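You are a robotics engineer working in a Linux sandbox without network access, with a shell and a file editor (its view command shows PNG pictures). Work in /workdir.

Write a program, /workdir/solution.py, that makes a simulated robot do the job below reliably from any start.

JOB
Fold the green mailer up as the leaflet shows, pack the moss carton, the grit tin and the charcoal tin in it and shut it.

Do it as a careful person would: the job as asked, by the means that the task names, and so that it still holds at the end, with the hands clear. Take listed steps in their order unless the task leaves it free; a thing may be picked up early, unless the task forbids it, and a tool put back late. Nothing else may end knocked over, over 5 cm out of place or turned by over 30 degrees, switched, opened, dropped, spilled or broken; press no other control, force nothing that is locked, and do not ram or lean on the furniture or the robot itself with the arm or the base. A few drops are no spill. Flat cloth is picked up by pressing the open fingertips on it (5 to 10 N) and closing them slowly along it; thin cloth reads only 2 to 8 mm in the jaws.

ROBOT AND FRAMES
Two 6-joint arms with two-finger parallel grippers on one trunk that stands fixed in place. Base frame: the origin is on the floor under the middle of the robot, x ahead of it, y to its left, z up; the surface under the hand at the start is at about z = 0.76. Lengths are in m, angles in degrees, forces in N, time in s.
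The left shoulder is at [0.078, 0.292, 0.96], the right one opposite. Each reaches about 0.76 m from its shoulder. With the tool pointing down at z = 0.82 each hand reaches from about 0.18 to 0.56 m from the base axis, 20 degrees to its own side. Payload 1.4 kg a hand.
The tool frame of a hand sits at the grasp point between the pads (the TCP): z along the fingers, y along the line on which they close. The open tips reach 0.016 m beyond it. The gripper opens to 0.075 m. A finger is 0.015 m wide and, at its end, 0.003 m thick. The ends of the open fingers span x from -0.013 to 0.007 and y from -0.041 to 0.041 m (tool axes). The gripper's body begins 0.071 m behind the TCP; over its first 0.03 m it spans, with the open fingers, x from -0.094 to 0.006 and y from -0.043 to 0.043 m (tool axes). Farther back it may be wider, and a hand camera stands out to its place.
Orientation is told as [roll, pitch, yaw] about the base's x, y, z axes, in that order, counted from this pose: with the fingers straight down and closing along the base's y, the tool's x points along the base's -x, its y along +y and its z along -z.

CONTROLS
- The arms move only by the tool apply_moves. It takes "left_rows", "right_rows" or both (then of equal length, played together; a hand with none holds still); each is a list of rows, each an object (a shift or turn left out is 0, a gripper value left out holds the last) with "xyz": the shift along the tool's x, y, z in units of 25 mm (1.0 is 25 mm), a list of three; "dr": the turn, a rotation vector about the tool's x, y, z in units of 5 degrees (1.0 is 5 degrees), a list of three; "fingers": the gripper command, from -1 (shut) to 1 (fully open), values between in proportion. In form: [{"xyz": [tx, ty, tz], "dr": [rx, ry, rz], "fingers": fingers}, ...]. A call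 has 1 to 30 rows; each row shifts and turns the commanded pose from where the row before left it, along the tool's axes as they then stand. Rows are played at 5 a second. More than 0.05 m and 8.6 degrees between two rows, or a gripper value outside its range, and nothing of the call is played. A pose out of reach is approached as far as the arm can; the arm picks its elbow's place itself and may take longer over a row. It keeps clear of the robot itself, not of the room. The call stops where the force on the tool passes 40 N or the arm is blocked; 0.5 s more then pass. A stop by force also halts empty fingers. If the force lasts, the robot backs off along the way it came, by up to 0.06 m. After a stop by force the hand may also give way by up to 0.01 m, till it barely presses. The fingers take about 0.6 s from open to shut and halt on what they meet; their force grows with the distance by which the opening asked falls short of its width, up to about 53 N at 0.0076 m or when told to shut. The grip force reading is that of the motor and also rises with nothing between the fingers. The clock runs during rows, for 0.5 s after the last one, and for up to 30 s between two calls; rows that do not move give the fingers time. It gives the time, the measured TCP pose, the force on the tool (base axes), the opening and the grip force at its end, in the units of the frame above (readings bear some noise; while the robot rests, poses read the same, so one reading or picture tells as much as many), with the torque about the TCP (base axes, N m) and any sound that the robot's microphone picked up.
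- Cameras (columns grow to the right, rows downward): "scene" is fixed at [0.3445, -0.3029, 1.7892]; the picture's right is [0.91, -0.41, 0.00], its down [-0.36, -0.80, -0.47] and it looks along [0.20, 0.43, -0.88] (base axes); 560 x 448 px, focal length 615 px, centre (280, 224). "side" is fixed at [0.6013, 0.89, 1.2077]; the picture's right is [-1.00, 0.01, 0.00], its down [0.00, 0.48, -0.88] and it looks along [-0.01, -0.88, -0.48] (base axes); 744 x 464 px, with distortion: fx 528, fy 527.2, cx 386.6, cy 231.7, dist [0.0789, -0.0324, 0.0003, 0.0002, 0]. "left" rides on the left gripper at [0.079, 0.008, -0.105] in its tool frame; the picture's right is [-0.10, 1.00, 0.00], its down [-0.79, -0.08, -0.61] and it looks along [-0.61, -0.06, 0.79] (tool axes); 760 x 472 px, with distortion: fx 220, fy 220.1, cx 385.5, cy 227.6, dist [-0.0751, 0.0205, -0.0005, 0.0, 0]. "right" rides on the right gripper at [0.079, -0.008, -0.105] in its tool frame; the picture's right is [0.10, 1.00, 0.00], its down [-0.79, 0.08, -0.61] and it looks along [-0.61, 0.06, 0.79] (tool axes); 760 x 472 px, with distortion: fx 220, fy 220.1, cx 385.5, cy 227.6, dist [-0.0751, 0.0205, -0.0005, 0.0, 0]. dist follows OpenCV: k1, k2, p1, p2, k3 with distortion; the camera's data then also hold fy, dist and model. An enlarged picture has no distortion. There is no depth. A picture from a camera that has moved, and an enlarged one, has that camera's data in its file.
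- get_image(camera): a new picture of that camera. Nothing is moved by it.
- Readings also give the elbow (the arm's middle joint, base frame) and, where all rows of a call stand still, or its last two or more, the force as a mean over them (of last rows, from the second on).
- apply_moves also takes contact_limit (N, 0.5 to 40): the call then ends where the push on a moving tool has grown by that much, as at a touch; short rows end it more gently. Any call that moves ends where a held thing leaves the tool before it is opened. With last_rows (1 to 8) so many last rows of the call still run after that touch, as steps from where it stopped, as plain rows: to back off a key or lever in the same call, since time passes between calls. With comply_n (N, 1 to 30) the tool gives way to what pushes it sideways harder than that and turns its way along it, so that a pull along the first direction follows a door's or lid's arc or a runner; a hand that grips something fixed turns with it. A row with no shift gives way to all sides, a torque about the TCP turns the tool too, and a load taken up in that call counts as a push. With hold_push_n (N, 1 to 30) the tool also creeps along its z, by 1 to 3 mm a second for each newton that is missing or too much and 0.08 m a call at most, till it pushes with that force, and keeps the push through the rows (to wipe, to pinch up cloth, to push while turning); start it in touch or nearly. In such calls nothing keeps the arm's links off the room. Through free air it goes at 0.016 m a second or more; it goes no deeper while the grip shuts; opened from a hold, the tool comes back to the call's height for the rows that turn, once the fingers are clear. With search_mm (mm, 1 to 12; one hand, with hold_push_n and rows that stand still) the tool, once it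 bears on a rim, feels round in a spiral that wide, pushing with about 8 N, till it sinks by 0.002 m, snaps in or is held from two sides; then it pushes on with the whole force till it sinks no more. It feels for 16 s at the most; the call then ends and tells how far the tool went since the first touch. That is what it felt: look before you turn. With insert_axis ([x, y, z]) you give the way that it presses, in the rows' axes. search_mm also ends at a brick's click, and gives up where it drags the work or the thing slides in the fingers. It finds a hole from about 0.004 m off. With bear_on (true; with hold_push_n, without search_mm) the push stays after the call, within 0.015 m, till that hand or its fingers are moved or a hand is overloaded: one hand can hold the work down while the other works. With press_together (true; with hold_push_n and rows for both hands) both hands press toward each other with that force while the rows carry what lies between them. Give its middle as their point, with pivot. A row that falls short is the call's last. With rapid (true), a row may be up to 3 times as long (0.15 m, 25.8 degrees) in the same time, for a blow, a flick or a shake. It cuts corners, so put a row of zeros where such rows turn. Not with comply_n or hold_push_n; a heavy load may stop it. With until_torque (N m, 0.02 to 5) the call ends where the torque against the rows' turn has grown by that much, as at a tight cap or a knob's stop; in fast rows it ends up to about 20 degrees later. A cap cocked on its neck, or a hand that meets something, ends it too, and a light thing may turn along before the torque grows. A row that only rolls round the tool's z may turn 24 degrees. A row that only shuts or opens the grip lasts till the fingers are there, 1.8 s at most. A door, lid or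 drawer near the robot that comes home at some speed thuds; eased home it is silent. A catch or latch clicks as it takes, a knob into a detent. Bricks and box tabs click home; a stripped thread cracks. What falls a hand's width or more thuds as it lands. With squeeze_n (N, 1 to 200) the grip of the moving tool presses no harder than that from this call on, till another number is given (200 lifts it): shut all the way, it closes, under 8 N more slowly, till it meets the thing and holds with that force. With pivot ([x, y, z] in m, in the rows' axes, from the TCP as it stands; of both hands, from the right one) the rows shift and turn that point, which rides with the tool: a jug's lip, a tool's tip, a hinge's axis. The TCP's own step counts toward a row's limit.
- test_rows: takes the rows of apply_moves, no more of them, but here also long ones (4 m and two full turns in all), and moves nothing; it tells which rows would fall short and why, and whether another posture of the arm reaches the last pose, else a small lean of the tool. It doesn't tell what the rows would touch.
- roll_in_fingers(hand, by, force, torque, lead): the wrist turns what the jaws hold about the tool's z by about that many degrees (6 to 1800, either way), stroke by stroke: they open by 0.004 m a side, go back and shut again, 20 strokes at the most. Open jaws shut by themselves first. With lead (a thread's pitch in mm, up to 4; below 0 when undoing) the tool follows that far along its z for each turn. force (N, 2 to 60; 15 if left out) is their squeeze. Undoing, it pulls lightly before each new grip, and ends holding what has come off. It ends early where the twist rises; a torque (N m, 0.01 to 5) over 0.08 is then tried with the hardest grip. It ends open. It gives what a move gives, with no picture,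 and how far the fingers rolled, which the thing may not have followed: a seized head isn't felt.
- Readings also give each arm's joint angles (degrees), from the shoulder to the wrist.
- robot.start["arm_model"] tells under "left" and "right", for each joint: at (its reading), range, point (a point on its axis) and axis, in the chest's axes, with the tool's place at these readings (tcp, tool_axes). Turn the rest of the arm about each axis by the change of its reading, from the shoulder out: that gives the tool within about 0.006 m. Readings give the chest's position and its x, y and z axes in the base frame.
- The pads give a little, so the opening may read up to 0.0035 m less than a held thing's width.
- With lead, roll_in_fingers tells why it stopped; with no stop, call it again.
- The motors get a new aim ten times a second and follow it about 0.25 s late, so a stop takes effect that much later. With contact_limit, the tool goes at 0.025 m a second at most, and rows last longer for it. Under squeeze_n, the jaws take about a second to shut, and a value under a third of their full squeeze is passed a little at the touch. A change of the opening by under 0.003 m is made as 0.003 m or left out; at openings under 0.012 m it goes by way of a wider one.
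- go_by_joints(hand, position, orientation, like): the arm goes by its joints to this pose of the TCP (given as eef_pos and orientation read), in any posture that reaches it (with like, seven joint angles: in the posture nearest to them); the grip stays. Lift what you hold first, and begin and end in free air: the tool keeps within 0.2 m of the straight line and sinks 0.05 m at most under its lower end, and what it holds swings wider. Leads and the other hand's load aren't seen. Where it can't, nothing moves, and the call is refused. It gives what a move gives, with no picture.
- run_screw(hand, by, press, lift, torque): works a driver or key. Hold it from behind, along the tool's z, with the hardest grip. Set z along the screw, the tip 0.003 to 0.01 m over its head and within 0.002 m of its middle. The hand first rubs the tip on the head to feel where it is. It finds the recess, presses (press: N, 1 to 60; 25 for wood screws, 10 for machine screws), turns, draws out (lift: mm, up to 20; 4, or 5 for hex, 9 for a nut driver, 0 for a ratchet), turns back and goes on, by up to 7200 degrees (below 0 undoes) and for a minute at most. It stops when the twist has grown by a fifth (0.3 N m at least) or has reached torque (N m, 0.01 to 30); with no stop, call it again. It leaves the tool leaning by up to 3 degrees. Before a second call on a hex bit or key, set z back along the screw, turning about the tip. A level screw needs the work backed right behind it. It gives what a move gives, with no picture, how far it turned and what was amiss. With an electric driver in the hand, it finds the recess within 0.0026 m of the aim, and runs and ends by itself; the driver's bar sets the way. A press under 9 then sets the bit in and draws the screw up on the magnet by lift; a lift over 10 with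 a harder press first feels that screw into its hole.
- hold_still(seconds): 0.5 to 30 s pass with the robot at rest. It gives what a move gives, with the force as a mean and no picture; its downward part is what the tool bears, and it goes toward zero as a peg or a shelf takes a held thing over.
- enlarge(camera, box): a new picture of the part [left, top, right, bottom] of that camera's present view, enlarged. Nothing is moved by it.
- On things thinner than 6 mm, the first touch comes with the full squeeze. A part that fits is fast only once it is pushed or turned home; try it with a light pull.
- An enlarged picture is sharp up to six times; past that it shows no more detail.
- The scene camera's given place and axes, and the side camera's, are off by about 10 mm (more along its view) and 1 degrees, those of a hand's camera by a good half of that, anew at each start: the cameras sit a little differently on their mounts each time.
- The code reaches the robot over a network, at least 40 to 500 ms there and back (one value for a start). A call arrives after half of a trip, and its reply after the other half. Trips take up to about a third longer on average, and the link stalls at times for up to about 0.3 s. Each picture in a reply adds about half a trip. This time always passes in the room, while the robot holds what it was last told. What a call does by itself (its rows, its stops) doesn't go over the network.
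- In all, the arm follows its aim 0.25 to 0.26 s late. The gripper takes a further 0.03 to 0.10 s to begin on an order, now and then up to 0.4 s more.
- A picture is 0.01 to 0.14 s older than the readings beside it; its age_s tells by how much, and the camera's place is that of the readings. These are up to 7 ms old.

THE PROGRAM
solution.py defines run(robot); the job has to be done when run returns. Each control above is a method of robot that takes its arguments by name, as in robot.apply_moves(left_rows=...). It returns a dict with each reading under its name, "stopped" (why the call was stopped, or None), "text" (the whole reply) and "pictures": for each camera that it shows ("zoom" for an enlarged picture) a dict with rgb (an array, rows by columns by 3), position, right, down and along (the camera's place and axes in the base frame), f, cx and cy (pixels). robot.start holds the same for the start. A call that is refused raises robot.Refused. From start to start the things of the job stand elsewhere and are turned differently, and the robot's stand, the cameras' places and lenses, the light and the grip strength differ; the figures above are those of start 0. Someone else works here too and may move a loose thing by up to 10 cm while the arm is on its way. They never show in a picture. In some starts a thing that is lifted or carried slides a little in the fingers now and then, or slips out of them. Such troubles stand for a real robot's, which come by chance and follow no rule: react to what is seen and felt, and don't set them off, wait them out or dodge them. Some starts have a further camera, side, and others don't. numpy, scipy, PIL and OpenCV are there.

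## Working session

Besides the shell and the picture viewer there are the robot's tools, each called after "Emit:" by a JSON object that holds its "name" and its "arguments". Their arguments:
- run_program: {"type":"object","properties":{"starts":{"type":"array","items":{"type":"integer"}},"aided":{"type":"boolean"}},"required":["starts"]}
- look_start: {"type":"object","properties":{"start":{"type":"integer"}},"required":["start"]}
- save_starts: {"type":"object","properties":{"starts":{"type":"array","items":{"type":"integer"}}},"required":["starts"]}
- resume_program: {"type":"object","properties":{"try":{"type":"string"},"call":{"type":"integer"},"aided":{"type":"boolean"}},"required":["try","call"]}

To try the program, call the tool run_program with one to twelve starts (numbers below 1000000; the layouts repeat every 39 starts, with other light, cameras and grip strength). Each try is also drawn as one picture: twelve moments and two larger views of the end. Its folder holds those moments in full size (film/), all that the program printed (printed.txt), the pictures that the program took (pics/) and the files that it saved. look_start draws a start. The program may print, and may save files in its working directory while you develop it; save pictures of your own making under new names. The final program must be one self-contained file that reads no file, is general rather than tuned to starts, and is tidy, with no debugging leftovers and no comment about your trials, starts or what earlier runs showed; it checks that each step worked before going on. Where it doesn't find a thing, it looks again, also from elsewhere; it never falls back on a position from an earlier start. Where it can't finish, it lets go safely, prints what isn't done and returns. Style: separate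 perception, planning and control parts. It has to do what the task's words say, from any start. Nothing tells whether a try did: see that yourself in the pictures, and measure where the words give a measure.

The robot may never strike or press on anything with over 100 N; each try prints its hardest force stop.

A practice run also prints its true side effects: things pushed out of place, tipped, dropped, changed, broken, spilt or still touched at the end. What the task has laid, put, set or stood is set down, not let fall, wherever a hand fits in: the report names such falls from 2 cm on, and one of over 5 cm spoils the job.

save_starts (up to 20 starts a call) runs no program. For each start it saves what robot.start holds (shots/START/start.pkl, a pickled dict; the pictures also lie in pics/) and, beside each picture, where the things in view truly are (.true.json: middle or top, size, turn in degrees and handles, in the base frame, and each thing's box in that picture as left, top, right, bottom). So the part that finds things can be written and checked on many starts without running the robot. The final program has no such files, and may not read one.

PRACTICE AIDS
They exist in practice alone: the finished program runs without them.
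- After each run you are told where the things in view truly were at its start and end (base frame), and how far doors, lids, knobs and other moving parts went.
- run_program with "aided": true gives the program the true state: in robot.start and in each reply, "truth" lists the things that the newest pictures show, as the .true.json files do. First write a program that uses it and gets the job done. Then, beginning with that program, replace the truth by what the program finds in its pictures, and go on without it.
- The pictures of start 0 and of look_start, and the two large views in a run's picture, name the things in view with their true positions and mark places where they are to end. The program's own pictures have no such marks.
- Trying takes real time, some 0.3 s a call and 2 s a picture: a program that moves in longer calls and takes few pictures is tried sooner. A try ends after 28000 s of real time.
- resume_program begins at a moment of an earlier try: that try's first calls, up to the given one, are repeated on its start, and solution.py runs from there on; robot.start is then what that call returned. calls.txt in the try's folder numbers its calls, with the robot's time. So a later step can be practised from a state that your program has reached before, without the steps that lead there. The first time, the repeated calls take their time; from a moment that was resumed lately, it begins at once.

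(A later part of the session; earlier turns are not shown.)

```bash
cd /workdir; cat src/e_job.py
```

```text
# ======================================================================================
# The job
# ======================================================================================

Step = collections.namedtuple('Step', 'goal measure wanted needed action')


class Job(Worker):
    """The leaflet's steps, each with the measure that tells whether it has been done."""

    TRIES = 6

    def __init__(self, robot):
        super().__init__(robot)
        self.surveyed = self.goods_known = False
        self.station, self.variant, self.furthest = None, 0, 0

    def steps(self):
        do = functools.partial

        def fold(goal, name, wanted, needed, action):
            return Step(goal, lambda: self.mailer.angles[name], wanted, needed, action)

        def side(hand):
            return [fold(f'raise the {hand} side wall', f'{hand} outer', 25, 15, do(self.raise_side, hand)),
                    Step(f'lock the {hand} inner wall', lambda: hand in self.latched, 1, 1, do(self.roll_over, hand))]

        return [
            Step('find the mailer and the goods', lambda: self.surveyed, 1, 1, self.take_stock),
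            fold('raise the front wall', 'front', 62, 54, self.raise_front),
            Step('set the mailer where both hands reach it', self.at_station, 1, 1, self.set_out),
            fold('lift the lid', 'back', 15, 10, self.lift_back),
            fold('raise the back wall', 'back', 55, 43, self.swing_back),
            fold('stand the front wall upright', 'front', 81, 62, self.overbend),
            *(fold(f'turn the {name} in', name, 78, 45, do(self.turn_ear, name))
              for name in (f'{hand} {end} ear' for hand in SIDE for end in ('back', 'front'))),
            *side('right'), *side('left'),
            Step('find the goods', lambda: self.goods_known, 1, 1, self.check_goods),
            *(Step(f'pack the {name}', do(self.stowed, name), 2, 1, do(self.pack, name)) for name in GOODS),
            fold('bend the tuck flap', 'tuck', 40, 25, self.bend_tuck),
            *(fold(f'bend the {hand} wing', f'{hand} wing', 84, 76, do(self.curl_wing, hand))
              for hand in ('right', 'left', 'right')),
            fold('shut the lid', 'lid', 87, 84, self.shut)]

    def work(self):
        """Always do the first step that is not done; one that is nearly done is tried twice at most."""
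        steps, tries = self.steps(), collections.Counter()
        while True:
            due = [index for index, step in enumerate(steps) if step.measure() < (
                step.wanted if index >= self.furthest and tries[index] < 2 else step.needed)]
            if not due:
                return
            index, self.furthest = due[0], max(self.furthest, due[0])
            if tries[index] >= self.TRIES:
                raise Trouble(f'could not {steps[index].goal}')
            tries[index] += self.attempt(steps[index])

    def attempt(self, step):
        """Do a step, and tidy up if it goes wrong. Returns for how much of a try that counts."""
        try:
            step.action()
            return 1
        except Trouble as trouble:
            print(f'While trying to {step.goal}: {trouble}.')
            if isinstance(trouble, NoWay) and self.station is not None:
                self.station, self.variant = None, self.variant + 1
            self.goods_known &= len(self.room.contents) == len(GOODS) and 'pack' not in step.goal
            with contextlib.suppress(Trouble):
                self.recover() if self.surveyed else self.withdraw()
            return 0.4 if isinstance(trouble, Moved) else 1

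    def undone(self):
        return [step.goal for step in self.steps() if step.measure() < step.needed]

    # The blank

    def take_stock(self):
        if not self.hands.cameras:
            self.survey()
        self.look()
        self.find_goods()
        self.surveyed = True

    def lay_out(self):
        """Slide the blank to where a finger gets at its front edge."""
        shift = self.room.prying_place(self.mailer)
        goal = self.mailer.pose[:3, 3] + shift
        for _ in range(3):
            if norm(shift) < 0.012:
                break
            self.perform(first_of(lambda hand: self.options(hand, [drag_ways(self.mailer, shift)], ANY_POSTURE), SIDE)[0])
            shift = goal - self.mailer.pose[:3, 3]
        self.release()

    def floor_holds(self, hand, later, spots, force):
        variants = [press_ways(self.mailer, (u, SIDE[hand] * v), force, later) for u, v in spots]
        return self.options(hand, variants, ANY_POSTURE, alone=True)

    def edge_options(self, hand, build, pitches, alone=False):
        return self.finger_options(hand, lambda finger: [build(self.mailer, SIDE[hand] * v, finger) for v in (28, 50)],
                                   pitches, around(0, 20, 5), alone)

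    def lever(self, hands):
        """Bend the flat front wall up so far that a finger gets under it."""
        stroke = first_of(lambda peak, hand: self.edge_options(
            hand, functools.partial(lever_ways, peak=peak), either(2.5)), (32, 27), hands)[0]
        self.approach(stroke)
        self.hands.follow(stroke.part(0, 4))
        self.hands.grip(stroke.hand, 0, 7, squeeze_n=12)
        if self.hands.width(stroke.hand) < 0.055:
            raise Trouble('the finger has slid over the edge of the front wall')
        self.hands.follow(stroke.part(4, 10), rest=4, squeeze_n=8)
        self.hands.follow(stroke.part(10), squeeze_n=200)
        self.mailer = stroke.ways[-1].mailer
        self.look('front')

    def wedge_team(self, force, hand):
        works = self.edge_options(hand, wedge_ways, around(22, 3, 3), alone=True)
        spots = itertools.product((12, 24), (0, 20, 45))
        return self.planner.team(self.floor_holds(OTHER[hand], [self.mailer.folded({'front': 135})], spots, force), works)

    def raise_front(self):
        self.release()
        if self.mailer.angles['front'] < 15:
            self.lay_out()
        hands = ['left', 'right'][::1 if yaw_of(self.mailer.pose) < 25 else -1]
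        for _ in range(2):
            if self.mailer.angles['front'] < 5:
                self.lever(hands)
        if self.mailer.angles['front'] < 4:
            raise Trouble('the front wall has sprung back flat')
        self.release()
        hold, work = first_of(self.wedge_team, (22, 17, 13, 10), hands)
        self.press_on('floor', hold)
        self.look()
        self.perform(work.moved(self.mailer.pose @ inverse(work.ways[0].mailer.pose)), 'front')

    def wall_grips(self, hand, angles=(), moves=(), spots=(30, 55), slant=25):
        """Strokes that grip the front wall, turn it to angles, and make moves with the mailer."""
        variants = [front_grip_ways(self.mailer, SIDE[hand] * v, angles) for v in spots]
        return self.options(hand, [carrying(ways, moves) for ways in variants],
                            postures(self.mailer.pose, either(0), around(-SIDE[hand] * slant, 30, 5), either(-90, 90)))

    def at_station(self):
        return self.station is not None and (self.hold is not None or self.mailer.distance(self.station) < 0.06)

    def set_out(self):
        """Take the mailer by its front wall and slide it to a good place."""
        self.release()
        station = self.room.work_place(self.mailer, 0 if self.latched else 12, self.variant)
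        if self.mailer.angles['back'] < 15:
            station = self.room.work_place(self.mailer, np.interp(station[1, 3], [0.1, 0.21], [12, 21]), self.variant)
        for _ in range(2):
            if self.mailer.distance(station) > 0.015:
                moves = slide(self.mailer.pose, station)
                self.grip('carry', first_of(lambda hand: self.wall_grips(hand, moves=moves), ('right', 'left'))[0], len(moves))
                self.let_go()
                self.look()
        self.station = station

    # Back wall, front wall and ears

    def lift_back(self):
        """Tip the blank so that the left hand gets astride the lid, then lift the lid against a held floor."""
        self.release()
        flat, roll = self.mailer.level, rolled(self.mailer, 'left', 11, 130)
        slip = [lid_way(flat, 0, 0, out, 248).but(mailer=flat.moved(roll @ flat.pose)) for out in (42, -4)]
        choices = postures(flat.pose, around(15, 20, 5), around(-62, 4, 4), around(5, 15, 5))
        works = self.options('left', [slip + lift_ways(flat)], choices, alone=True)
        spots = ((20, 20), (20, 45), (-10, 20), (20, 65), (-10, 65), (-25, 65))
        press, work = self.planner.team(self.floor_holds('right', [flat.folded({'back': 84})], spots, 15), works)
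        self.grip('front', self.planner.team(self.wall_grips('right', moves=[roll]), [work.part(0, 2)])[0])
        self.approach(work)
        self.tilt(roll)
        self.hands.follow(work.part(0, 2))
        self.tilt()
        self.let_go()
        self.mailer = flat
        self.go('right', press.poses[0], 0)
        self.hands.follow(press.part(1, 4))
        self.hold = Hold('floor', press, press.ways[3])
        self.look()
        self.worked.update(['back', 'lid'])
        self.hands.run(work.along(*lift_ways(flat.moved(self.mailer.pose))))
        self.mailer = self.mailer.folded({'back': 30})
        self.look('back')

    def side_holds(self):
        """Strokes that press the right side wall on the table, clear of the front and back walls as they swing."""
        later = [self.mailer.folded({name: angle}) for name, angle in (
            ('back', 100), ('back', 135), ('front', 110), ('front', 140), ('front', 165))]
        variants = [press_ways(self.mailer, (u, -v), 16, later, 0.06) for u in (-15, 5) for v in (150, 180)]
        return self.options('right', variants, postures(
            self.mailer.pose, around(10, 30, 15), around(30, 20), around(0, 90, 30)), alone=True)

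    def hold_side(self):
        if not self.holds('side', 'right'):
            if self.hold is not None:
                self.let_go() if self.holds('floor', 'right') else self.release()
            self.press_on('side', self.side_holds()[0])
            self.look()

    def swing_back(self):
        self.hold_side()
        choices = postures(self.mailer.pose, around(15, 30), around(-54, 12, 4), around(0, 30))
        work = first_of(lambda peak: self.options('left', [swing_ways(self.mailer, peak)], choices), (134, 128, 122))[0]
        self.perform(work, 'back')

    def overbend(self):
        self.hold_side()
        variants = [fold_ways(self.mailer, 'front', (-110, v), 162, sag=0.012, dwell=12) for v in (25, -25)]
        self.perform(self.options('left', variants, ANY_POSTURE)[0], 'front', 'left front ear', 'right front ear')

    def hold_upright(self, hand):
        """Grip the front wall, hold it upright and press the mailer on the table by it."""
        if not self.holds('upright', hand):
            self.release()
            moves = [rolled(self.mailer, 'right', 13, 110)] if hand == 'left' else []
            self.grip('upright', self.wall_grips(hand, (89,), moves, (45, 30), 32)[0], 1)
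            self.bear_down()
            self.look()

    def turn_ear(self, name):
        hand = name.split()[0]
        self.hold_upright(OTHER[hand])
        choices = postures(self.mailer.pose, around(18, 30, 6), around(-SIDE[hand] * 32, 18, 6), around(SIDE[hand] * 65, 48, 12))
        work = first_of(lambda peak: self.options(hand, [ear_ways(self.mailer, name, peak)], choices), (158, 150, 142))[0]
        self.perform(work, name, *['back'] * ('back' in name))

    # Side walls

    def hold_right_wall(self):
        """Grip the finished right wall, and slide the mailer by it to where the left hand has room."""
        if not self.holds('wall', 'right'):
            self.release()
            station = self.room.work_place(self.mailer, 0, self.variant)
            moves = slide(self.mailer.pose, station)
            moves.append(moves[-1] @ rolled(self.mailer, 'left', 13, 95))
            variants = [side_grip_ways(self.mailer, 'right', u) for u in (0, -10, 10, 20)]
            grips = self.options('right', [carrying(ways, moves) for ways in variants],
                                 postures(self.mailer.pose, around(45, 15, 5), either(0), either(0)))
            self.grip('wall', grips[0], len(moves) - 1)
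            self.station = station
            self.look()

    def raise_side(self, hand):
        """Tip the mailer so that a hand gets under its side, and swing the outer wall up."""
        if hand == 'right':
            self.hold_upright('left')
            self.turn_wall('front', -5)
        else:
            self.hold_right_wall()
        roll = rolled(self.mailer, hand, 13, 110 if hand == 'right' else 95)
        lifted = self.mailer.moved(roll @ self.mailer.pose)
        work = self.options(hand, [heave_ways(self.mailer, lifted, hand, u) for u in (0, -10, 10)], postures(
            self.mailer.pose, around(10, 30), around(-SIDE[hand] * 50, 10, 5), around(0, 30, 15)))[0]
        self.approach(work)
        self.tilt(roll)
        self.hands.follow(work.part(0, 2))
        self.tilt()
        self.bear_down()
        self.worked.update(side_parts(hand))
        self.hands.follow(work.part(2))
        self.mailer = self.mailer.folded({f'{hand} outer': 40})
        if hand == 'right':
            self.turn_wall('front', 5)
            self.bear_down()
        self.look(f'{hand} outer', f'{hand} top')

    def hold_back_ear(self):
        """Stand the back wall up by its left ear, so that the right inner wall passes the ears."""
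        choices = postures(self.mailer.pose, around(40, 15, 5), either(0), either(0))
        self.grip('ear', self.options('left', [ear_grip_ways(self.mailer, 'left')], choices)[0], 2)
        self.bear_down(8)
        self.look()
        if abs(self.mailer.angles['back'] - NEARLY_UPRIGHT) > 2:
            self.turn_wall('back', np.clip(NEARLY_UPRIGHT - self.mailer.angles['back'], -4, 2))
            self.bear_down(8)

    def roll_over(self, hand):
        if hand == 'left':
            self.hold_right_wall()
            self.bear_down()
        elif self.mailer.angles['right top'] + self.mailer.angles['right inner'] < 90:
            self.hold_upright('left')
        else:
            self.release()
            self.hold_back_ear()
        ears = {f'{hand} {end} ear': 90 for end in ('front', 'back')}
        work = self.options(hand, [roll_over_ways(self.mailer.folded(ears), hand)],
                            postures(self.mailer.pose, either(44), either(0), either(0)))[0]
        self.approach(work)
        self.hands.follow(work.part(0, 8))
        self.mailer = self.mailer.folded(ears | {f'{hand} outer': 88, f'{hand} top': 65, f'{hand} inner': 35})
        if self.holds('upright', 'left'):
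            self.let_go()
            self.look()
            self.hold_back_ear()
        else:
            self.look()
        work = work.along(*roll_over_ways(self.mailer, hand))
        self.hands.follow(work.part(8, -1))
        clicks = self.latch(work.part(-1))
        self.hands.follow(work.along(above(work.ways[-1], 0.07, opening=0.03, speed=0.08)))
        if clicks:
            self.latched.add(hand)
            self.mailer = self.mailer.folded(dict.fromkeys(side_parts(hand), 90) | {'front': 89, 'back': 90})
            self.release()
        else:
            raise Trouble('the tabs have not clicked into their slots')

    def latch(self, pinch):
        """Pinch a rolled wall and press on it with the palm till both tabs click. Returns the clicks heard."""
        hands, hand, way, before = self.hands, pinch.hand, pinch.ways[0], self.hands.clicks
        deep = above(way, -0.007, swing=turn(self.mailer.along(Y), 14))
        low = way.but(place=carry(pinch.poses[0], PALM) + 0.001 * Z, point=PALM, speed=0.06)
        hands.follow(pinch, rest=4)
        for attempt, (squeeze, force) in enumerate(((6, 20), (4, 23), (6, 22), (9, 24))):
            if attempt == 2:
                hands.follow(pinch.along(low.but(opening=0.034), low.but(opening=0.034, push=-14 * Z)), rest=4)
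            if hands.width(hand) > 0.0115:
                hands.follow(pinch.along(way.but(opening=0.04), deep.but(opening=0.04), deep), rest=4)
            if not 0.007 < hands.width(hand) < 0.0115:
                break
            with contextlib.suppress(Bump):
                hands.follow(pinch.along(*palm_ways(low, force)), rest=0, squeeze_n=squeeze)
            if hands.clicks >= before + 2:
                break
            if self.holds('ear', 'left'):
                self.turn_wall('back', (-3, 0, 4, 0)[attempt])
                self.bear_down(8)
            hands.follow(pinch.along(low), rest=4, squeeze_n=200)
        hands.follow(pinch.along(low.but(opening=0.016), way.but(opening=0.03)), squeeze_n=200)
        return hands.clicks - before

    # Packing

    def check_goods(self):
        self.release()
        self.find_goods()
        self.goods_known = True

    def stowed(self, name):
        """2 if a good is in its berth, 1 if it is elsewhere in the mailer, else 0."""
        return 1 + in_berth(name, self.room.contents[name]) if name in self.room.contents else 0

    def grasps(self, hand, variants):
        """The best stroke for each tilt of the tool against a good."""
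        other = self.hands.balls(OTHER[hand])
        strokes = ranked([stroke for ways in variants for stroke in self.planner.strokes(hand, ways, GRASPS, other)])
        return {stroke.rotation.tobytes(): stroke for stroke in strokes[::-1]}

    def picks(self, hand, name, pose, build=pick_ways):
        return self.grasps(hand, [build(self.mailer, name, pose @ frame(turn(Z, spin)))
                                  for spin in range(0, 360, 20 if name in ROUND else 180)])

    def plan_packing(self, hand, name):
        """Strokes that pick a good up and stow it, or else set it down where it can be picked up so."""
        headings = -SIDE[hand] * np.arange(25, 56, 5) if name in ROUND else [0]
        stows = self.grasps(hand, [stow_ways(self.mailer, name, heading) for heading in headings])
        picks = first_of(lambda roll: self.picks(hand, name, self.room.poses(self.mailer)[name],
                                                 functools.partial(pick_ways, roll=roll)), (0, 7, -7, 14, -14))
        with contextlib.suppress(NoWay):
            return *matching(picks, stows), True
        for spot in itertools.islice(self.room.free_spots(name, self.mailer), 40):
            with contextlib.suppress(NoWay):
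                matching(self.picks(hand, name, spot), stows)
                return *matching(picks, self.picks(hand, name, spot, set_down_ways)), False
        raise NoWay(f'the {name} is out of reach')

    def pack(self, name):
        self.release()
        pick, put, stowing = first_of(lambda hand: self.plan_packing(hand, name), ('right', 'left'))
        pick = self.pick_up(name, pick)
        try:
            self.hands.follow(pick.part(2).but(opening=0))
            self.put_down(name, put, stowing)
        except Trouble:
            if self.hands.laden and self.hands.width(pick.hand) > 0.03:
                self.put_down(name, pick.along(*put_ways(*[pick.ways[1].but(opening=GOODS[name][1])] * 2, 0.05)), False)
            raise
        finally:
            self.hands.laden = False
        self.check_goods()

    def pick_up(self, name, pick):
        """Look at a good from just above it and grip it. Returns the stroke as it was corrected."""
        hand, planned = pick.hand, self.room.poses(self.mailer)[name]
        self.go(hand, pick.poses[0], pick.ways[0].opening, rest=2)
        pose, sureness = locate_good([self.hands.view(hand)], name, planned, self.room, self.mailer)
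        shift = (pose - planned)[:3, 3]
        if sureness < 0.15 or norm(shift) > 0.016 or abs(wrap(yaw_of(pose) - yaw_of(planned), 180)) > 15:
            raise Moved(f'the {name} has been moved')
        pick = pick.moved(frame(place=shift))
        self.hands.follow(pick.part(0, 2))
        self.hands.grip(hand, 0, 7, squeeze_n=20)
        if abs(self.hands.width(hand) - GOODS[name][1]) > 0.008:
            raise Trouble(f'the fingers have missed the {name}')
        self.hands.laden = True
        self.room.note(name, None, self.mailer)
        return pick

    def put_down(self, name, put, stowing):
        hand = put.hand
        for _ in range(3):
            self.go(hand, put.poses[0], 0, load=0.03)
            planned = self.mailer.pose
            if stowing:
                self.look()
                put = put.moved(self.mailer.pose @ inverse(planned))
            if self.mailer.distance(planned) < 0.009:
                break
        if self.hands.width(hand) < 0.03:
            raise Trouble(f'the {name} has slipped out of the fingers')
        self.hands.follow(put.part(0, 3).but(opening=0))
        self.hands.follow(put.part(3, 5).but(opening=0))
        self.hands.laden = False
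        self.hands.grip(hand, put.ways[5].opening, 3, squeeze_n=200)
        self.room.note(name, frame(put.ways[4].swing, put.ways[4].place - GRASP_HEIGHT), self.mailer)
        self.hands.follow(put.part(6))

    # Closing

    def hold_rim(self, hand, works):
        """Press the mailer down by its front wall, clear of the other hand's work; returns the best stroke for that."""
        if self.holds('rim', hand):
            with contextlib.suppress(NoWay):
                return works()[0]
        self.release()
        grips = self.wall_grips(hand, spots=(20, 10, 30, 42), slant=35)
        self.grip('rim', self.planner.team(grips, works(alone=True))[0])
        self.bear_down()
        self.look()
        return works()[0]

    def tuck_options(self, alone=False):
        variants = [twist_ways(self.mailer, v, give, peak)
                    for give, peak in ((18, 110), (22, 108), (22, 102)) for v in (-40, -10)]
        choices = postures(self.mailer.pose, either(0), around(30, 30, 5), either(-90, 90))
        return self.options('right', variants, choices, alone)

    def wing_options(self, hand, alone=False):
        return self.finger_options(hand, lambda finger: [curl_ways(self.mailer, hand, finger, 164)],
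                                   around(0, 10), around(-SIDE[hand] * 68, 16, 4), alone)

    def bend_tuck(self):
        work = self.hold_rim('left', self.tuck_options)
        self.approach(work)
        self.hands.follow(work.part(0, 2))
        self.hands.grip('right', 0)
        if self.hands.width('right') < 0.0008:
            raise Trouble('the fingers have missed the tuck flap')
        self.worked.update(['tuck', 'lid'])
        self.hands.follow(work.part(2, 9), rest=6)
        self.hands.follow(work.part(9, 11))
        self.hands.grip('right', work.ways[-1].opening, 3)
        self.hands.follow(work.part(12))
        self.mailer = work.ways[-1].mailer
        self.look('lid', 'tuck')

    def curl_wing(self, hand):
        work = self.hold_rim(OTHER[hand], functools.partial(self.wing_options, hand))
        self.approach(work)
        self.worked.add(f'{hand} wing')
        self.hands.run(work, 0.018)
        self.mailer = work.ways[-1].mailer
        self.look(f'{hand} wing')

    def shut(self):
        self.release()
        work = first_of(lambda hand: self.finger_options(
            hand, lambda finger: [shut_ways(self.mailer, finger, SIDE[hand] * v) for v in (10, 35)],
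            either(0), around(-SIDE[hand] * 20, 20, 5)), ('right', 'left'))[0]
        self.approach(work)
        self.hands.run(work, 0.022)
        self.mailer = work.ways[-1].mailer
        self.withdraw()
        self.look('lid', 'tuck')


def run(robot):
    job = Job(robot)
    try:
        job.work()
    except Trouble as trouble:
        print(f'Giving up: {trouble}. Not done: {"; ".join(job.undone())}.')
    with contextlib.suppress(Trouble):
        job.release()
```

```bash
cd /workdir; cat src/d_ctl.py src/d_work.py
```

```text
# ======================================================================================
# Control
# ======================================================================================

class Bump(Trouble):
    """A move was stopped before its end."""


class Hands:
    """Moves the two hands through true poses with given pushes, and takes the pictures."""

    def __init__(self, robot):
        self.robot, self.reading = robot, robot.start
        self.arms = {hand: Arm(hand) for hand in SIDE}
        self.aim = {hand: self.read_pose(hand) for hand in SIDE}
        self.opening = {hand: self.reading[f'{hand}_opening'] for hand in SIDE}
        self.push = {hand: np.zeros(3) for hand in SIDE}
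        self.adrift = set(SIDE)  # the hands whose commanded pose is only roughly known
        self.cameras = {}
        self.clicks = 0
        self.laden = False

    def read_pose(self, hand):
        roll, pitch, yaw = self.reading[f'{hand}_orientation']
        return frame(turn(Z, yaw) @ turn(Y, pitch) @ turn(X, roll) @ Arm.DOWN,
                     self.reading[f'{hand}_eef_pos'])

    def joints(self, hand):
        return self.arms[hand].true_joints(self.read_pose(hand), -self.push[hand])

    def pose(self, hand):
        return self.arms[hand].true_pose(self.read_pose(hand), -self.push[hand])

    def tip(self, hand, point=TIP):
        return carry(self.pose(hand), point)

    def force(self, hand, point=TIP):
        arm = self.arms[hand]
        return arm.exerted(arm.solve(self.aim[hand]), arm.solve(self.read_pose(hand)), point)

    def astray(self, hand):
        """Whether a free hand rests further from its aim than friction explains."""
        step = difference(self.aim[hand], self.read_pose(hand))
        return norm(step[:3]) > 0.006 or norm(step[3:]) > 1.5

    def width(self, hand):
        return self.reading[f'{hand}_opening']

    def balls(self, hand):
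        return self.arms[hand].balls(self.joints(hand), self.width(hand))

    def view(self, camera, box=None):
        """A new picture, with the camera's pose as far as it has been measured."""
        if box is None:
            picture = self.robot.get_image(camera=camera)['pictures'][camera]
        else:
            picture = self.robot.enlarge(camera=camera, box=box)['pictures']['zoom']
        view = View(picture)
        if camera in self.cameras:
            view.pose = self.cameras[camera]
        elif camera in SIDE and self.arms[camera].mount is not None:
            view.pose = self.pose(camera) @ self.arms[camera].mount
            view.doubt = np.r_[[0.002] * 3, [0.5] * 3]
        view.blockers = tuple(np.concatenate(part) for part in zip(*map(self.balls, SIDE)))
        return view

    def send(self, **arguments):
        """Make one call of rows; returns why it was stopped, if it was."""
        try:
            self.reading = self.robot.apply_moves(**arguments)
        except self.robot.Refused as refusal:
            return f'refused: {refusal}'
        self.clicks += (self.reading.get('heard') or '').count('click')
        return self.reading['stopped'] or ''

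    def play(self, steps, rest=2, **options):
        """Play each hand's list of (motors' aim, opening), one row for each, and let them rest."""
        rows = {}
        for hand, aims in steps.items():
            rows[hand] = []
            for aim, opening in aims:
                pose = self.arms[hand].forward(aim)
                step = difference(self.aim[hand], pose)
                rows[hand].append({'xyz': (step[:3] / 0.025).tolist(), 'dr': (step[3:] / 5).tolist(),
                                   'fingers': float(np.clip(2 * opening / WIDE - 1, -1, 1))})
                self.aim[hand], self.opening[hand] = pose, opening
        count = max(map(len, rows.values())) + rest
        for first in range(0, count, 30):
            reason = self.send(**options, **{f'{hand}_rows': (part + [{}] * count)[first:min(first + 30, count)]
                                             for hand, part in rows.items()})
            if reason or 'approached as far as' in self.reading['text']:
                meant = {hand: [(self.arms[hand].solve(self.aim[hand]), self.opening[hand])] for hand in SIDE}
                for hand in SIDE if reason else rows:
                    self.aim[hand] = self.read_pose(hand)
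                    self.adrift.add(hand)
                if 'left the tool' in reason and not self.laden:
                    row = re.search(r'row (\d+)', reason)
                    done = first + (max(int(row.group(1)), 1) if row else 30)
                    return self.resume(meant | steps, done, rest, **options)
                for hand in SIDE if reason else rows:
                    self.push[hand] = np.zeros(3)
                raise Bump(reason or 'a pose was out of reach')

    def anchor(self, hand, place):
        """Make a commanded pose certain again: go by the joints to a place close by, pointing down."""
        with contextlib.suppress(self.robot.Refused):
            self.reading = self.robot.go_by_joints(hand=hand, position=place.tolist(), orientation=[0, 0, 0],
                                                   like=list(self.reading[f'{hand}_joint angles']))
            if not self.reading['stopped']:
                self.aim[hand] = frame(Arm.DOWN, place)
                self.adrift.discard(hand)

    def resume(self, steps, done, rest, **options):
        """Go on with steps that were cut short because card slid in the fingers."""
        left = {}
        for hand, aims in steps.items():
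            (aim, opening), *later = aims[min(done, len(aims)) - 1:]
            start = self.arms[hand].solve(self.aim[hand])
            count = int(3 * self.rows_between(hand, start, aim)) + 1
            left[hand] = [(joints, opening) for joints in np.linspace(start, aim, count + 1)[1:]] + later
        self.play(left, rest, **options)

    def rows_between(self, hand, start, end):
        step = difference(*self.arms[hand].forward(np.array([start, end])))
        return max(norm(step[:3]) / 0.036, norm(step[3:]) / 7.5)

    def travel(self, hand, path, opening, rest=1):
        """Follow closely spaced joint angles through free air."""
        arm = self.arms[hand]
        aims = np.clip(arm.motor_aim(arm.base @ arm.forward(path[1:])), Arm.LOW, Arm.HIGH)
        aims = np.vstack([arm.solve(self.aim[hand]), aims])
        times = np.cumsum([0] + [self.rows_between(hand, a, b) + 1e-6 for a, b in zip(aims, aims[1:])])
        count = int(times[-1] + 3)
        speeds = np.minimum(1, 0.35 * np.minimum(np.arange(count) + 1, count - np.arange(count)))
        ticks = np.cumsum(speeds) / speeds.sum() * times[-1]
        self.push[hand] = np.zeros(3)
        self.play({hand: [(np.array([np.interp(t, times, column) for column in aims.T]), opening)
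                          for t in ticks]}, rest)

    def follow(self, *strokes, rest=2, **options):
        """Run strokes of one hand or of both, waypoint by waypoint and in step."""
        steps = {stroke.hand: [] for stroke in strokes}
        last = {hand: (self.arms[hand].solve(self.aim[hand]), self.opening[hand]) for hand in steps}
        for index in range(len(strokes[0].ways)):
            goals, count = {}, 1
            for stroke in strokes:
                hand, way, arm = stroke.hand, stroke.ways[index], self.arms[stroke.hand]
                aim = arm.motor_aim(stroke.poses[index], way.push, way.point)
                if np.isnan(aim).any():
                    raise NoWay('a pose is out of reach')
                goals[hand], self.push[hand] = (aim, way.opening), way.push
                travel = norm(carry(arm.forward(aim) - arm.forward(last[hand][0]), TIP))
                count = max(count, self.rows_between(hand, last[hand][0], aim), 5 * travel / way.speed - 0.2)
            for hand, goal in goals.items():
                steps[hand] += zip(*(np.linspace(a, b, int(np.ceil(count)) + 1)[1:]
                                     for a, b in zip(last[hand], goal)))
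            last = goals
        self.play(steps, rest, **options)

    def reaches(self, stroke):
        arm = self.arms[stroke.hand]
        return all(arm.leeway(arm.motor_aim(pose, way.push, way.point)) > 1 for pose, way in zip(stroke.poses, stroke.ways))

    def run(self, stroke, limit=1.):
        """Follow a stroke; at waypoints that are checked, make up for what the tip falls short, if it is within a limit."""
        done, shift = 0, np.zeros(3)
        for index, way in enumerate(stroke.ways):
            for _ in range(way.checks):
                parts = [stroke.part(min(done, index), index + 1).moved(frame(place=share * shift)) for share in (1, 0.5, 0)]
                self.follow(next(filter(self.reaches, parts), parts[-1]))
                done = index + 1
                short = carry(stroke.poses[index], way.point) - self.tip(stroke.hand, way.point)
                if norm(short) > limit:
                    raise Bump('the fingers are held back')
                if norm(short) < 0.003 or norm(self.force(stroke.hand, way.point) - way.push) > 7:
                    break
                shift = limited(shift + limited(short, 0.012), 0.028)
            if way.dwell:
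                self.reading = self.robot.hold_still(seconds=way.dwell)
            if way.checks > 1:
                shift = np.zeros(3)
        if done < len(stroke.ways):
            self.follow(stroke.part(done))

    def grip(self, hand, opening, rest=4, **options):
        self.play({hand: [(self.arms[hand].solve(self.aim[hand]), opening)]}, rest, **options)

    def ease(self, hand, pose):
        """Move slowly to a nearby pose with no push, or as far toward it as things allow."""
        with contextlib.suppress(Trouble):
            way = Way(carry(pose, TIP), None, self.opening[hand], speed=0.05)
            self.follow(Stroke(hand, [way], pose[:3, :3]), rest=1)

    def slacken(self, hand):
        """Take all load off a hand where it is, and loosen its grip."""
        if self.push[hand].any() or norm(self.force(hand)) > 6:
            self.ease(hand, self.pose(hand))
        width = self.width(hand)
        with contextlib.suppress(Trouble):
            self.grip(hand, min(width + 0.016, WIDE) if width > 0.001 else 0, 2, squeeze_n=200)


PARK = {'left': frame(Arm.DOWN, [0.30, 0.37, 1.02]), 'right': frame(Arm.DOWN, [0.30, -0.35, 1.02])}
LOOKOUTS = [(0.30, 0.35, 1.02), (0.40, 0.17, 1.02), (0.36, 0.47, 1.02), (0.30, 0.08, 1.04)]  # x, y to its own side, z
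CREASE_RANGES = {'front': (0, 110), 'back': (0, 100), 'lid': (-10, 92), 'tuck': (0, 110)} | {
    f'{hand} {part}': span for hand in SIDE for part, span in (
        ('front ear', (-50, 110)), ('back ear', (-20, 110)), ('outer', (0, 90)), ('top', (0, 100)),
        ('inner', (0, 100)), ('wing', (0, 110)))}

Hold = collections.namedtuple('Hold', 'kind stroke way')


class Worker:
    """Keeps track of how things stand, and takes the hands to their work and away from it."""

    def __init__(self, robot):
        self.hands = Hands(robot)
        self.arms = self.hands.arms
        start = {name: View(picture) for name, picture in robot.start['pictures'].items()}
        self.seats = {hand: inverse(self.hands.read_pose(hand)) @ start[hand].pose for hand in SIDE}
        self.scene, self.views = start['scene'], []
        self.planner = Planner(self.arms, Room(*find_table(self.scene)))
        self.mailer = Mailer(on_table(5, 0, 0))
        self.hold = None
        self.worked, self.latched = set(), set()

    @property
    def room(self):
        return self.planner.room

    # Looking

    def survey(self):
        """Find the blank, and measure the arms and cameras against it."""
        for hand in SIDE:
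            self.park(hand)
        blank = self.find_blank()
        sightings, mounts = [], {}
        for hand in SIDE:
            views = []
            for pose in self.planner.survey_poses(hand, blank, self.seats[hand], self.hands.balls(OTHER[hand])):
                self.go(hand, pose, WIDE, rest=2)
                views.append(self.hands.view(hand))
                camera, information, fit = camera_from_blank(views[-1], blank, [0.02] * 3 + [3] * 3)
                if fit > 0.5:
                    sightings.append((hand, self.hands.read_pose(hand), camera, information))
            mounts[hand] = mount_from_fingers(views[:3], self.seats[hand])
            self.park(hand)
            before, self.scene = self.scene, self.hands.view('scene')
            if blank_shift(before, self.scene, blank) > 0.003:
                raise Moved('the blank has been moved')
            if sum(sighting[0] == hand for sighting in sightings) < 4:
                raise Trouble(f'the {hand} camera does not see the blank')
        self.mailer = calibrate(self.arms, sightings, mounts, self.seats, blank)
        self.scene.pose = self.hands.cameras['scene'] = camera_from_blank(
            self.scene, self.mailer, [0.015] * 3 + [1.5] * 3, (14, 8, 5, 3, 2))[0]
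        self.planner.room = Room(*find_table(self.scene))

    def find_blank(self):
        for _ in self.lookouts(SIDE):
            self.scene = self.hands.view('scene')
            blank, share = find_blank([self.scene])
            if share > 0.5:
                return blank
        raise Trouble('the flat mailer is not to be seen')

    def lookouts(self, hands):
        """Take hands to one place after another, from which they see and at which they hide other things."""
        for index, place in enumerate(LOOKOUTS):
            for hand in hands:
                if index == 0:
                    self.park(hand)
                elif index < 3 or hand == 'right':
                    self.go(hand, frame(Arm.DOWN, np.multiply(place, [1, SIDE[hand], 1])), rest=2)
            yield

    def close_up(self, place, half=110):
        """An enlarged picture from the scene camera."""
        reach, size = np.array([half, 0.8 * half]), np.array(self.scene.rgb.shape[1::-1])
        middle = np.clip(self.scene.pixels(place), reach, size - reach).round()
        return self.hands.view('scene', np.r_[middle - reach, middle + reach].astype(int).tolist())

    def spreads(self, guess):
        """By how much each crease that is still free may be off its angle in a guessed state."""
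        fixed = [name for hand in self.latched for name in side_parts(hand)] + ['floor'] * (guess.angles['floor'] == 0)
        spreads = {name: 4 if name in ('floor', 'back', 'lid') else 6 if name in self.worked else 2.5
                   for name in PANELS if name not in fixed}
        return spreads | ({'front': 2, 'back': 2} if self.latched else {})

    def guesses(self, expected, changed):
        """The expected state, and others that it may be mistaken for: tipped back on the lid, or bent higher up."""
        level = expected.level
        tips = (12, 24) if self.hold is None and 'back' in self.worked and level.angles['back'] < 40 else ()
        tops = [name for name in changed if name.endswith('top') and level.angles[name] < 25]
        return [level, *(level.folded({'floor': tip, 'back': tip}) for tip in tips),
                *(level.folded({name: 55}) for name in tops)]

    def look(self, *changed):
        """Fit the mailer's state to new pictures; the named creases may be at any angle."""
        self.worked.update(changed)

        def fit(guess, names):
            spreads = self.spreads(guess)
            return sight_mailer(self.views, guess, spreads, {
                name: span for name, span in CREASE_RANGES.items() if name in names and spreads.get(name, 0) > 2})

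        def sight(expected, names):
            return max((fit(guess, names) for guess in self.guesses(expected, names)), key=lambda result: result.score)

        self.views = [self.close_up(self.mailer.at(40, 0, 60)), *map(self.hands.view, SIDE)]
        sighting = sight(self.mailer, changed)
        if sighting.agreement < 0.55:
            moved = self.mailer if self.hold else relocated(self.hands.view('scene'), self.mailer, 2, 60)
            self.views[0] = self.close_up(moved.at(40, 0, 60))
            sighting = max(sighting, sight(moved, self.worked), key=lambda result: result.agreement)
        if sighting.agreement < 0.35:
            raise Trouble('the mailer is not seen as it should be')
        self.mailer = sighting.mailer
        return sighting.agreement

    def find_goods(self):
        """Find the goods and their tray; goods that are known to be in the mailer may stay unseen."""
        room, views, found = self.room, [], {}
        for _ in self.lookouts(['right']):
            views += [self.hands.view('scene'), self.hands.view('right'), *self.views[:2]]
            for name, rough in find_goods(views, room, self.mailer).items():
                pose, sureness = locate_good(views, name, rough, room, self.mailer)
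                if sureness > 0.3:
                    found[name] = pose
            unseen = [name for name in GOODS if name not in found and name not in room.contents]
            tray = find_tray(found)
            if not unseen and (tray is not None or room.tray is not None):
                break
        for name, pose in found.items():
            room.note(name, pose, self.mailer)
        room.tray = room.tray if tray is None else tray
        if unseen:
            raise Trouble(f'the {unseen[0]} is not to be seen')

    # Choosing

    def options(self, hand, variants, choices, alone=False):
        """The strokes for variants of waypoints, best first; unless alone, clear of the other arm as it stands."""
        other = None if alone else self.hands.balls(OTHER[hand])
        strokes = [stroke for rank, ways in enumerate(variants)
                   for stroke in self.planner.strokes(hand, ways, (choices[0], choices[1] + 0.5 * rank), other)]
        return ranked(strokes)

    def finger_options(self, hand, build, pitches, rolls, alone=False):
        """The strokes that one finger leads, with the fingers one behind the other and either in front."""
        other = None if alone else self.hands.balls(OTHER[hand])
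        return ranked([stroke for finger in (-1, 1) for ways in build(finger) for stroke in self.planner.strokes(
            hand, ways, postures(self.mailer.pose, pitches, rolls, either(90 * finger)), other)])

    # Moving

    def go(self, hand, pose, opening=None, rest=1, load=0.):
        """Take a hand to a pose through free air."""
        opening = self.hands.opening[hand] if opening is None else opening
        start, goal = self.hands.joints(hand), self.arms[hand].joints_at(pose)
        other = self.hands.balls(OTHER[hand])
        if not sphere_gaps(*self.arms[hand].balls(goal, opening), *other) > Planner.APART / 2:
            raise NoWay(f'the {hand} hand cannot get there')
        for width in (opening, self.hands.opening[hand]):
            path = self.planner.path(hand, start, goal, width, self.mailer, other, load)
            if path is not None:
                return self.hands.travel(hand, path, width, rest)
        raise NoWay(f'the {hand} hand finds no free way')

    def parked(self, hand):
        return norm(self.hands.tip(hand) - carry(PARK[hand], TIP)) < 0.045

    def park(self, hand):
        if not self.parked(hand):
            self.go(hand, PARK[hand], rest=2)
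        if hand in self.hands.adrift or self.hands.astray(hand):
            self.hands.anchor(hand, PARK[hand][:3, 3])

    def approach(self, stroke):
        """Go to the start of a stroke, and make sure that a loose mailer is still where it was."""
        self.go(stroke.hand, stroke.poses[0], stroke.ways[0].opening)
        if self.hold is None:
            planned = self.mailer
            self.look()
            if self.mailer.distance(planned.pose) > 0.009:
                raise Moved('the mailer has been moved')
            self.mailer = planned

    def perform(self, stroke, *changed):
        self.approach(stroke)
        self.worked.update(changed)
        self.hands.run(stroke)
        self.mailer = stroke.ways[-1].mailer
        self.look(*changed)

    # Holding

    def holds(self, kind, hand):
        return self.hold is not None and (self.hold.kind, self.hold.stroke.hand) == (kind, hand)

    def press_on(self, kind, stroke):
        self.approach(stroke)
        self.hands.follow(stroke.part(1, 4))
        self.hold = Hold(kind, stroke, stroke.ways[3])
        self.mailer = self.mailer.level

    def grip(self, kind, stroke, moves=0):
        """Take hold of a wall, and make the stroke's first moves with it."""
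        self.approach(stroke)
        self.hands.follow(stroke.part(0, 2))
        self.hands.grip(stroke.hand, 0)
        if not 0.0008 < self.hands.width(stroke.hand) < 0.0135:
            raise Trouble(f'the {stroke.hand} hand has not got hold of the wall')
        self.hands.run(stroke.part(2, 3 + moves))
        self.hold = Hold(kind, stroke, stroke.ways[2 + moves])
        self.mailer = self.hold.way.mailer

    def tilt(self, move=np.eye(4)):
        """Move the gripped mailer away from where it stands, or back there."""
        self.hands.follow(self.hold.stroke.along(carried(self.hold.way, move).but(speed=0.04)))

    def bear_down(self, force=12):
        """Press the gripped mailer on the table, as hard as the arm's give allows."""
        _, stroke, way = self.hold
        share = min(0.09 / self.arms[stroke.hand].lag(way.poses(stroke.rotation), -force * Z), 1)
        self.hands.follow(stroke.along(way.but(push=-share * force * Z, speed=0.04)))

    def turn_wall(self, name, angle):
        """Turn the front or the back wall by an angle, in the hand that grips it."""
        way = self.hold.way
        turned = way.mailer.folded({name: way.mailer.angles[name] + angle})
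        move = turned.frames[name] @ inverse(way.mailer.frames[name])
        self.hold = self.hold._replace(way=carried(way, move).but(mailer=turned))
        self.mailer = self.mailer.folded({name: self.mailer.angles[name] + angle})
        self.tilt()

    def let_go(self):
        """Take the load off, open the fingers, and leave the way the hand came."""
        _, stroke, way = self.hold
        first, second = stroke.ways[:2]
        loose = Way(way.place, way.mailer, first.opening, facing=way.facing, swing=way.swing)
        if self.hands.push[stroke.hand].any():
            self.hands.follow(stroke.along(loose.but(opening=way.opening, speed=0.05)), rest=1)
        if loose.opening != way.opening:
            self.hands.grip(stroke.hand, loose.opening, 3)
        self.hold = None
        back = way.swing @ first.swing.T @ (first.place - second.place)
        self.hands.follow(stroke.along(loose.but(place=way.place + back, facing=0 * Z)), rest=0)

    def release(self):
        """Take both hands away from the mailer, the one that holds it last, and look at it."""
        if self.hold is not None:
            self.park(OTHER[self.hold.stroke.hand])
            self.let_go()
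        if not all(map(self.parked, SIDE)):
            self.withdraw()
            self.look()

    def withdraw(self, hands=SIDE):
        """Park hands; one that finds no way first draws back a little."""
        for attempt, hand in itertools.product(range(5), hands):
            try:
                self.park(hand)
            except Trouble:
                if attempt:
                    pose = self.hands.pose(hand)
                    self.hands.ease(hand, frame(place=0.04 * unit(Z - pose[:3, 2])) @ pose)

    def recover(self):
        """After a mishap: take both hands away, one that holds the mailer last, and see how things stand."""
        holders = [self.hold.stroke.hand] if self.hold else []
        for hands in ([hand for hand in SIDE if hand not in holders], holders):
            for hand in hands:
                self.hands.slacken(hand)
            if not all(map(self.parked, hands)):
                with contextlib.suppress(Trouble):
                    self.look(*self.worked)
            self.withdraw(hands)
        self.hold = None
        for _ in self.lookouts(SIDE):
            with contextlib.suppress(Trouble):
                self.look(*self.worked)
                return self.withdraw()
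        raise Trouble('the mailer is not to be seen')
```

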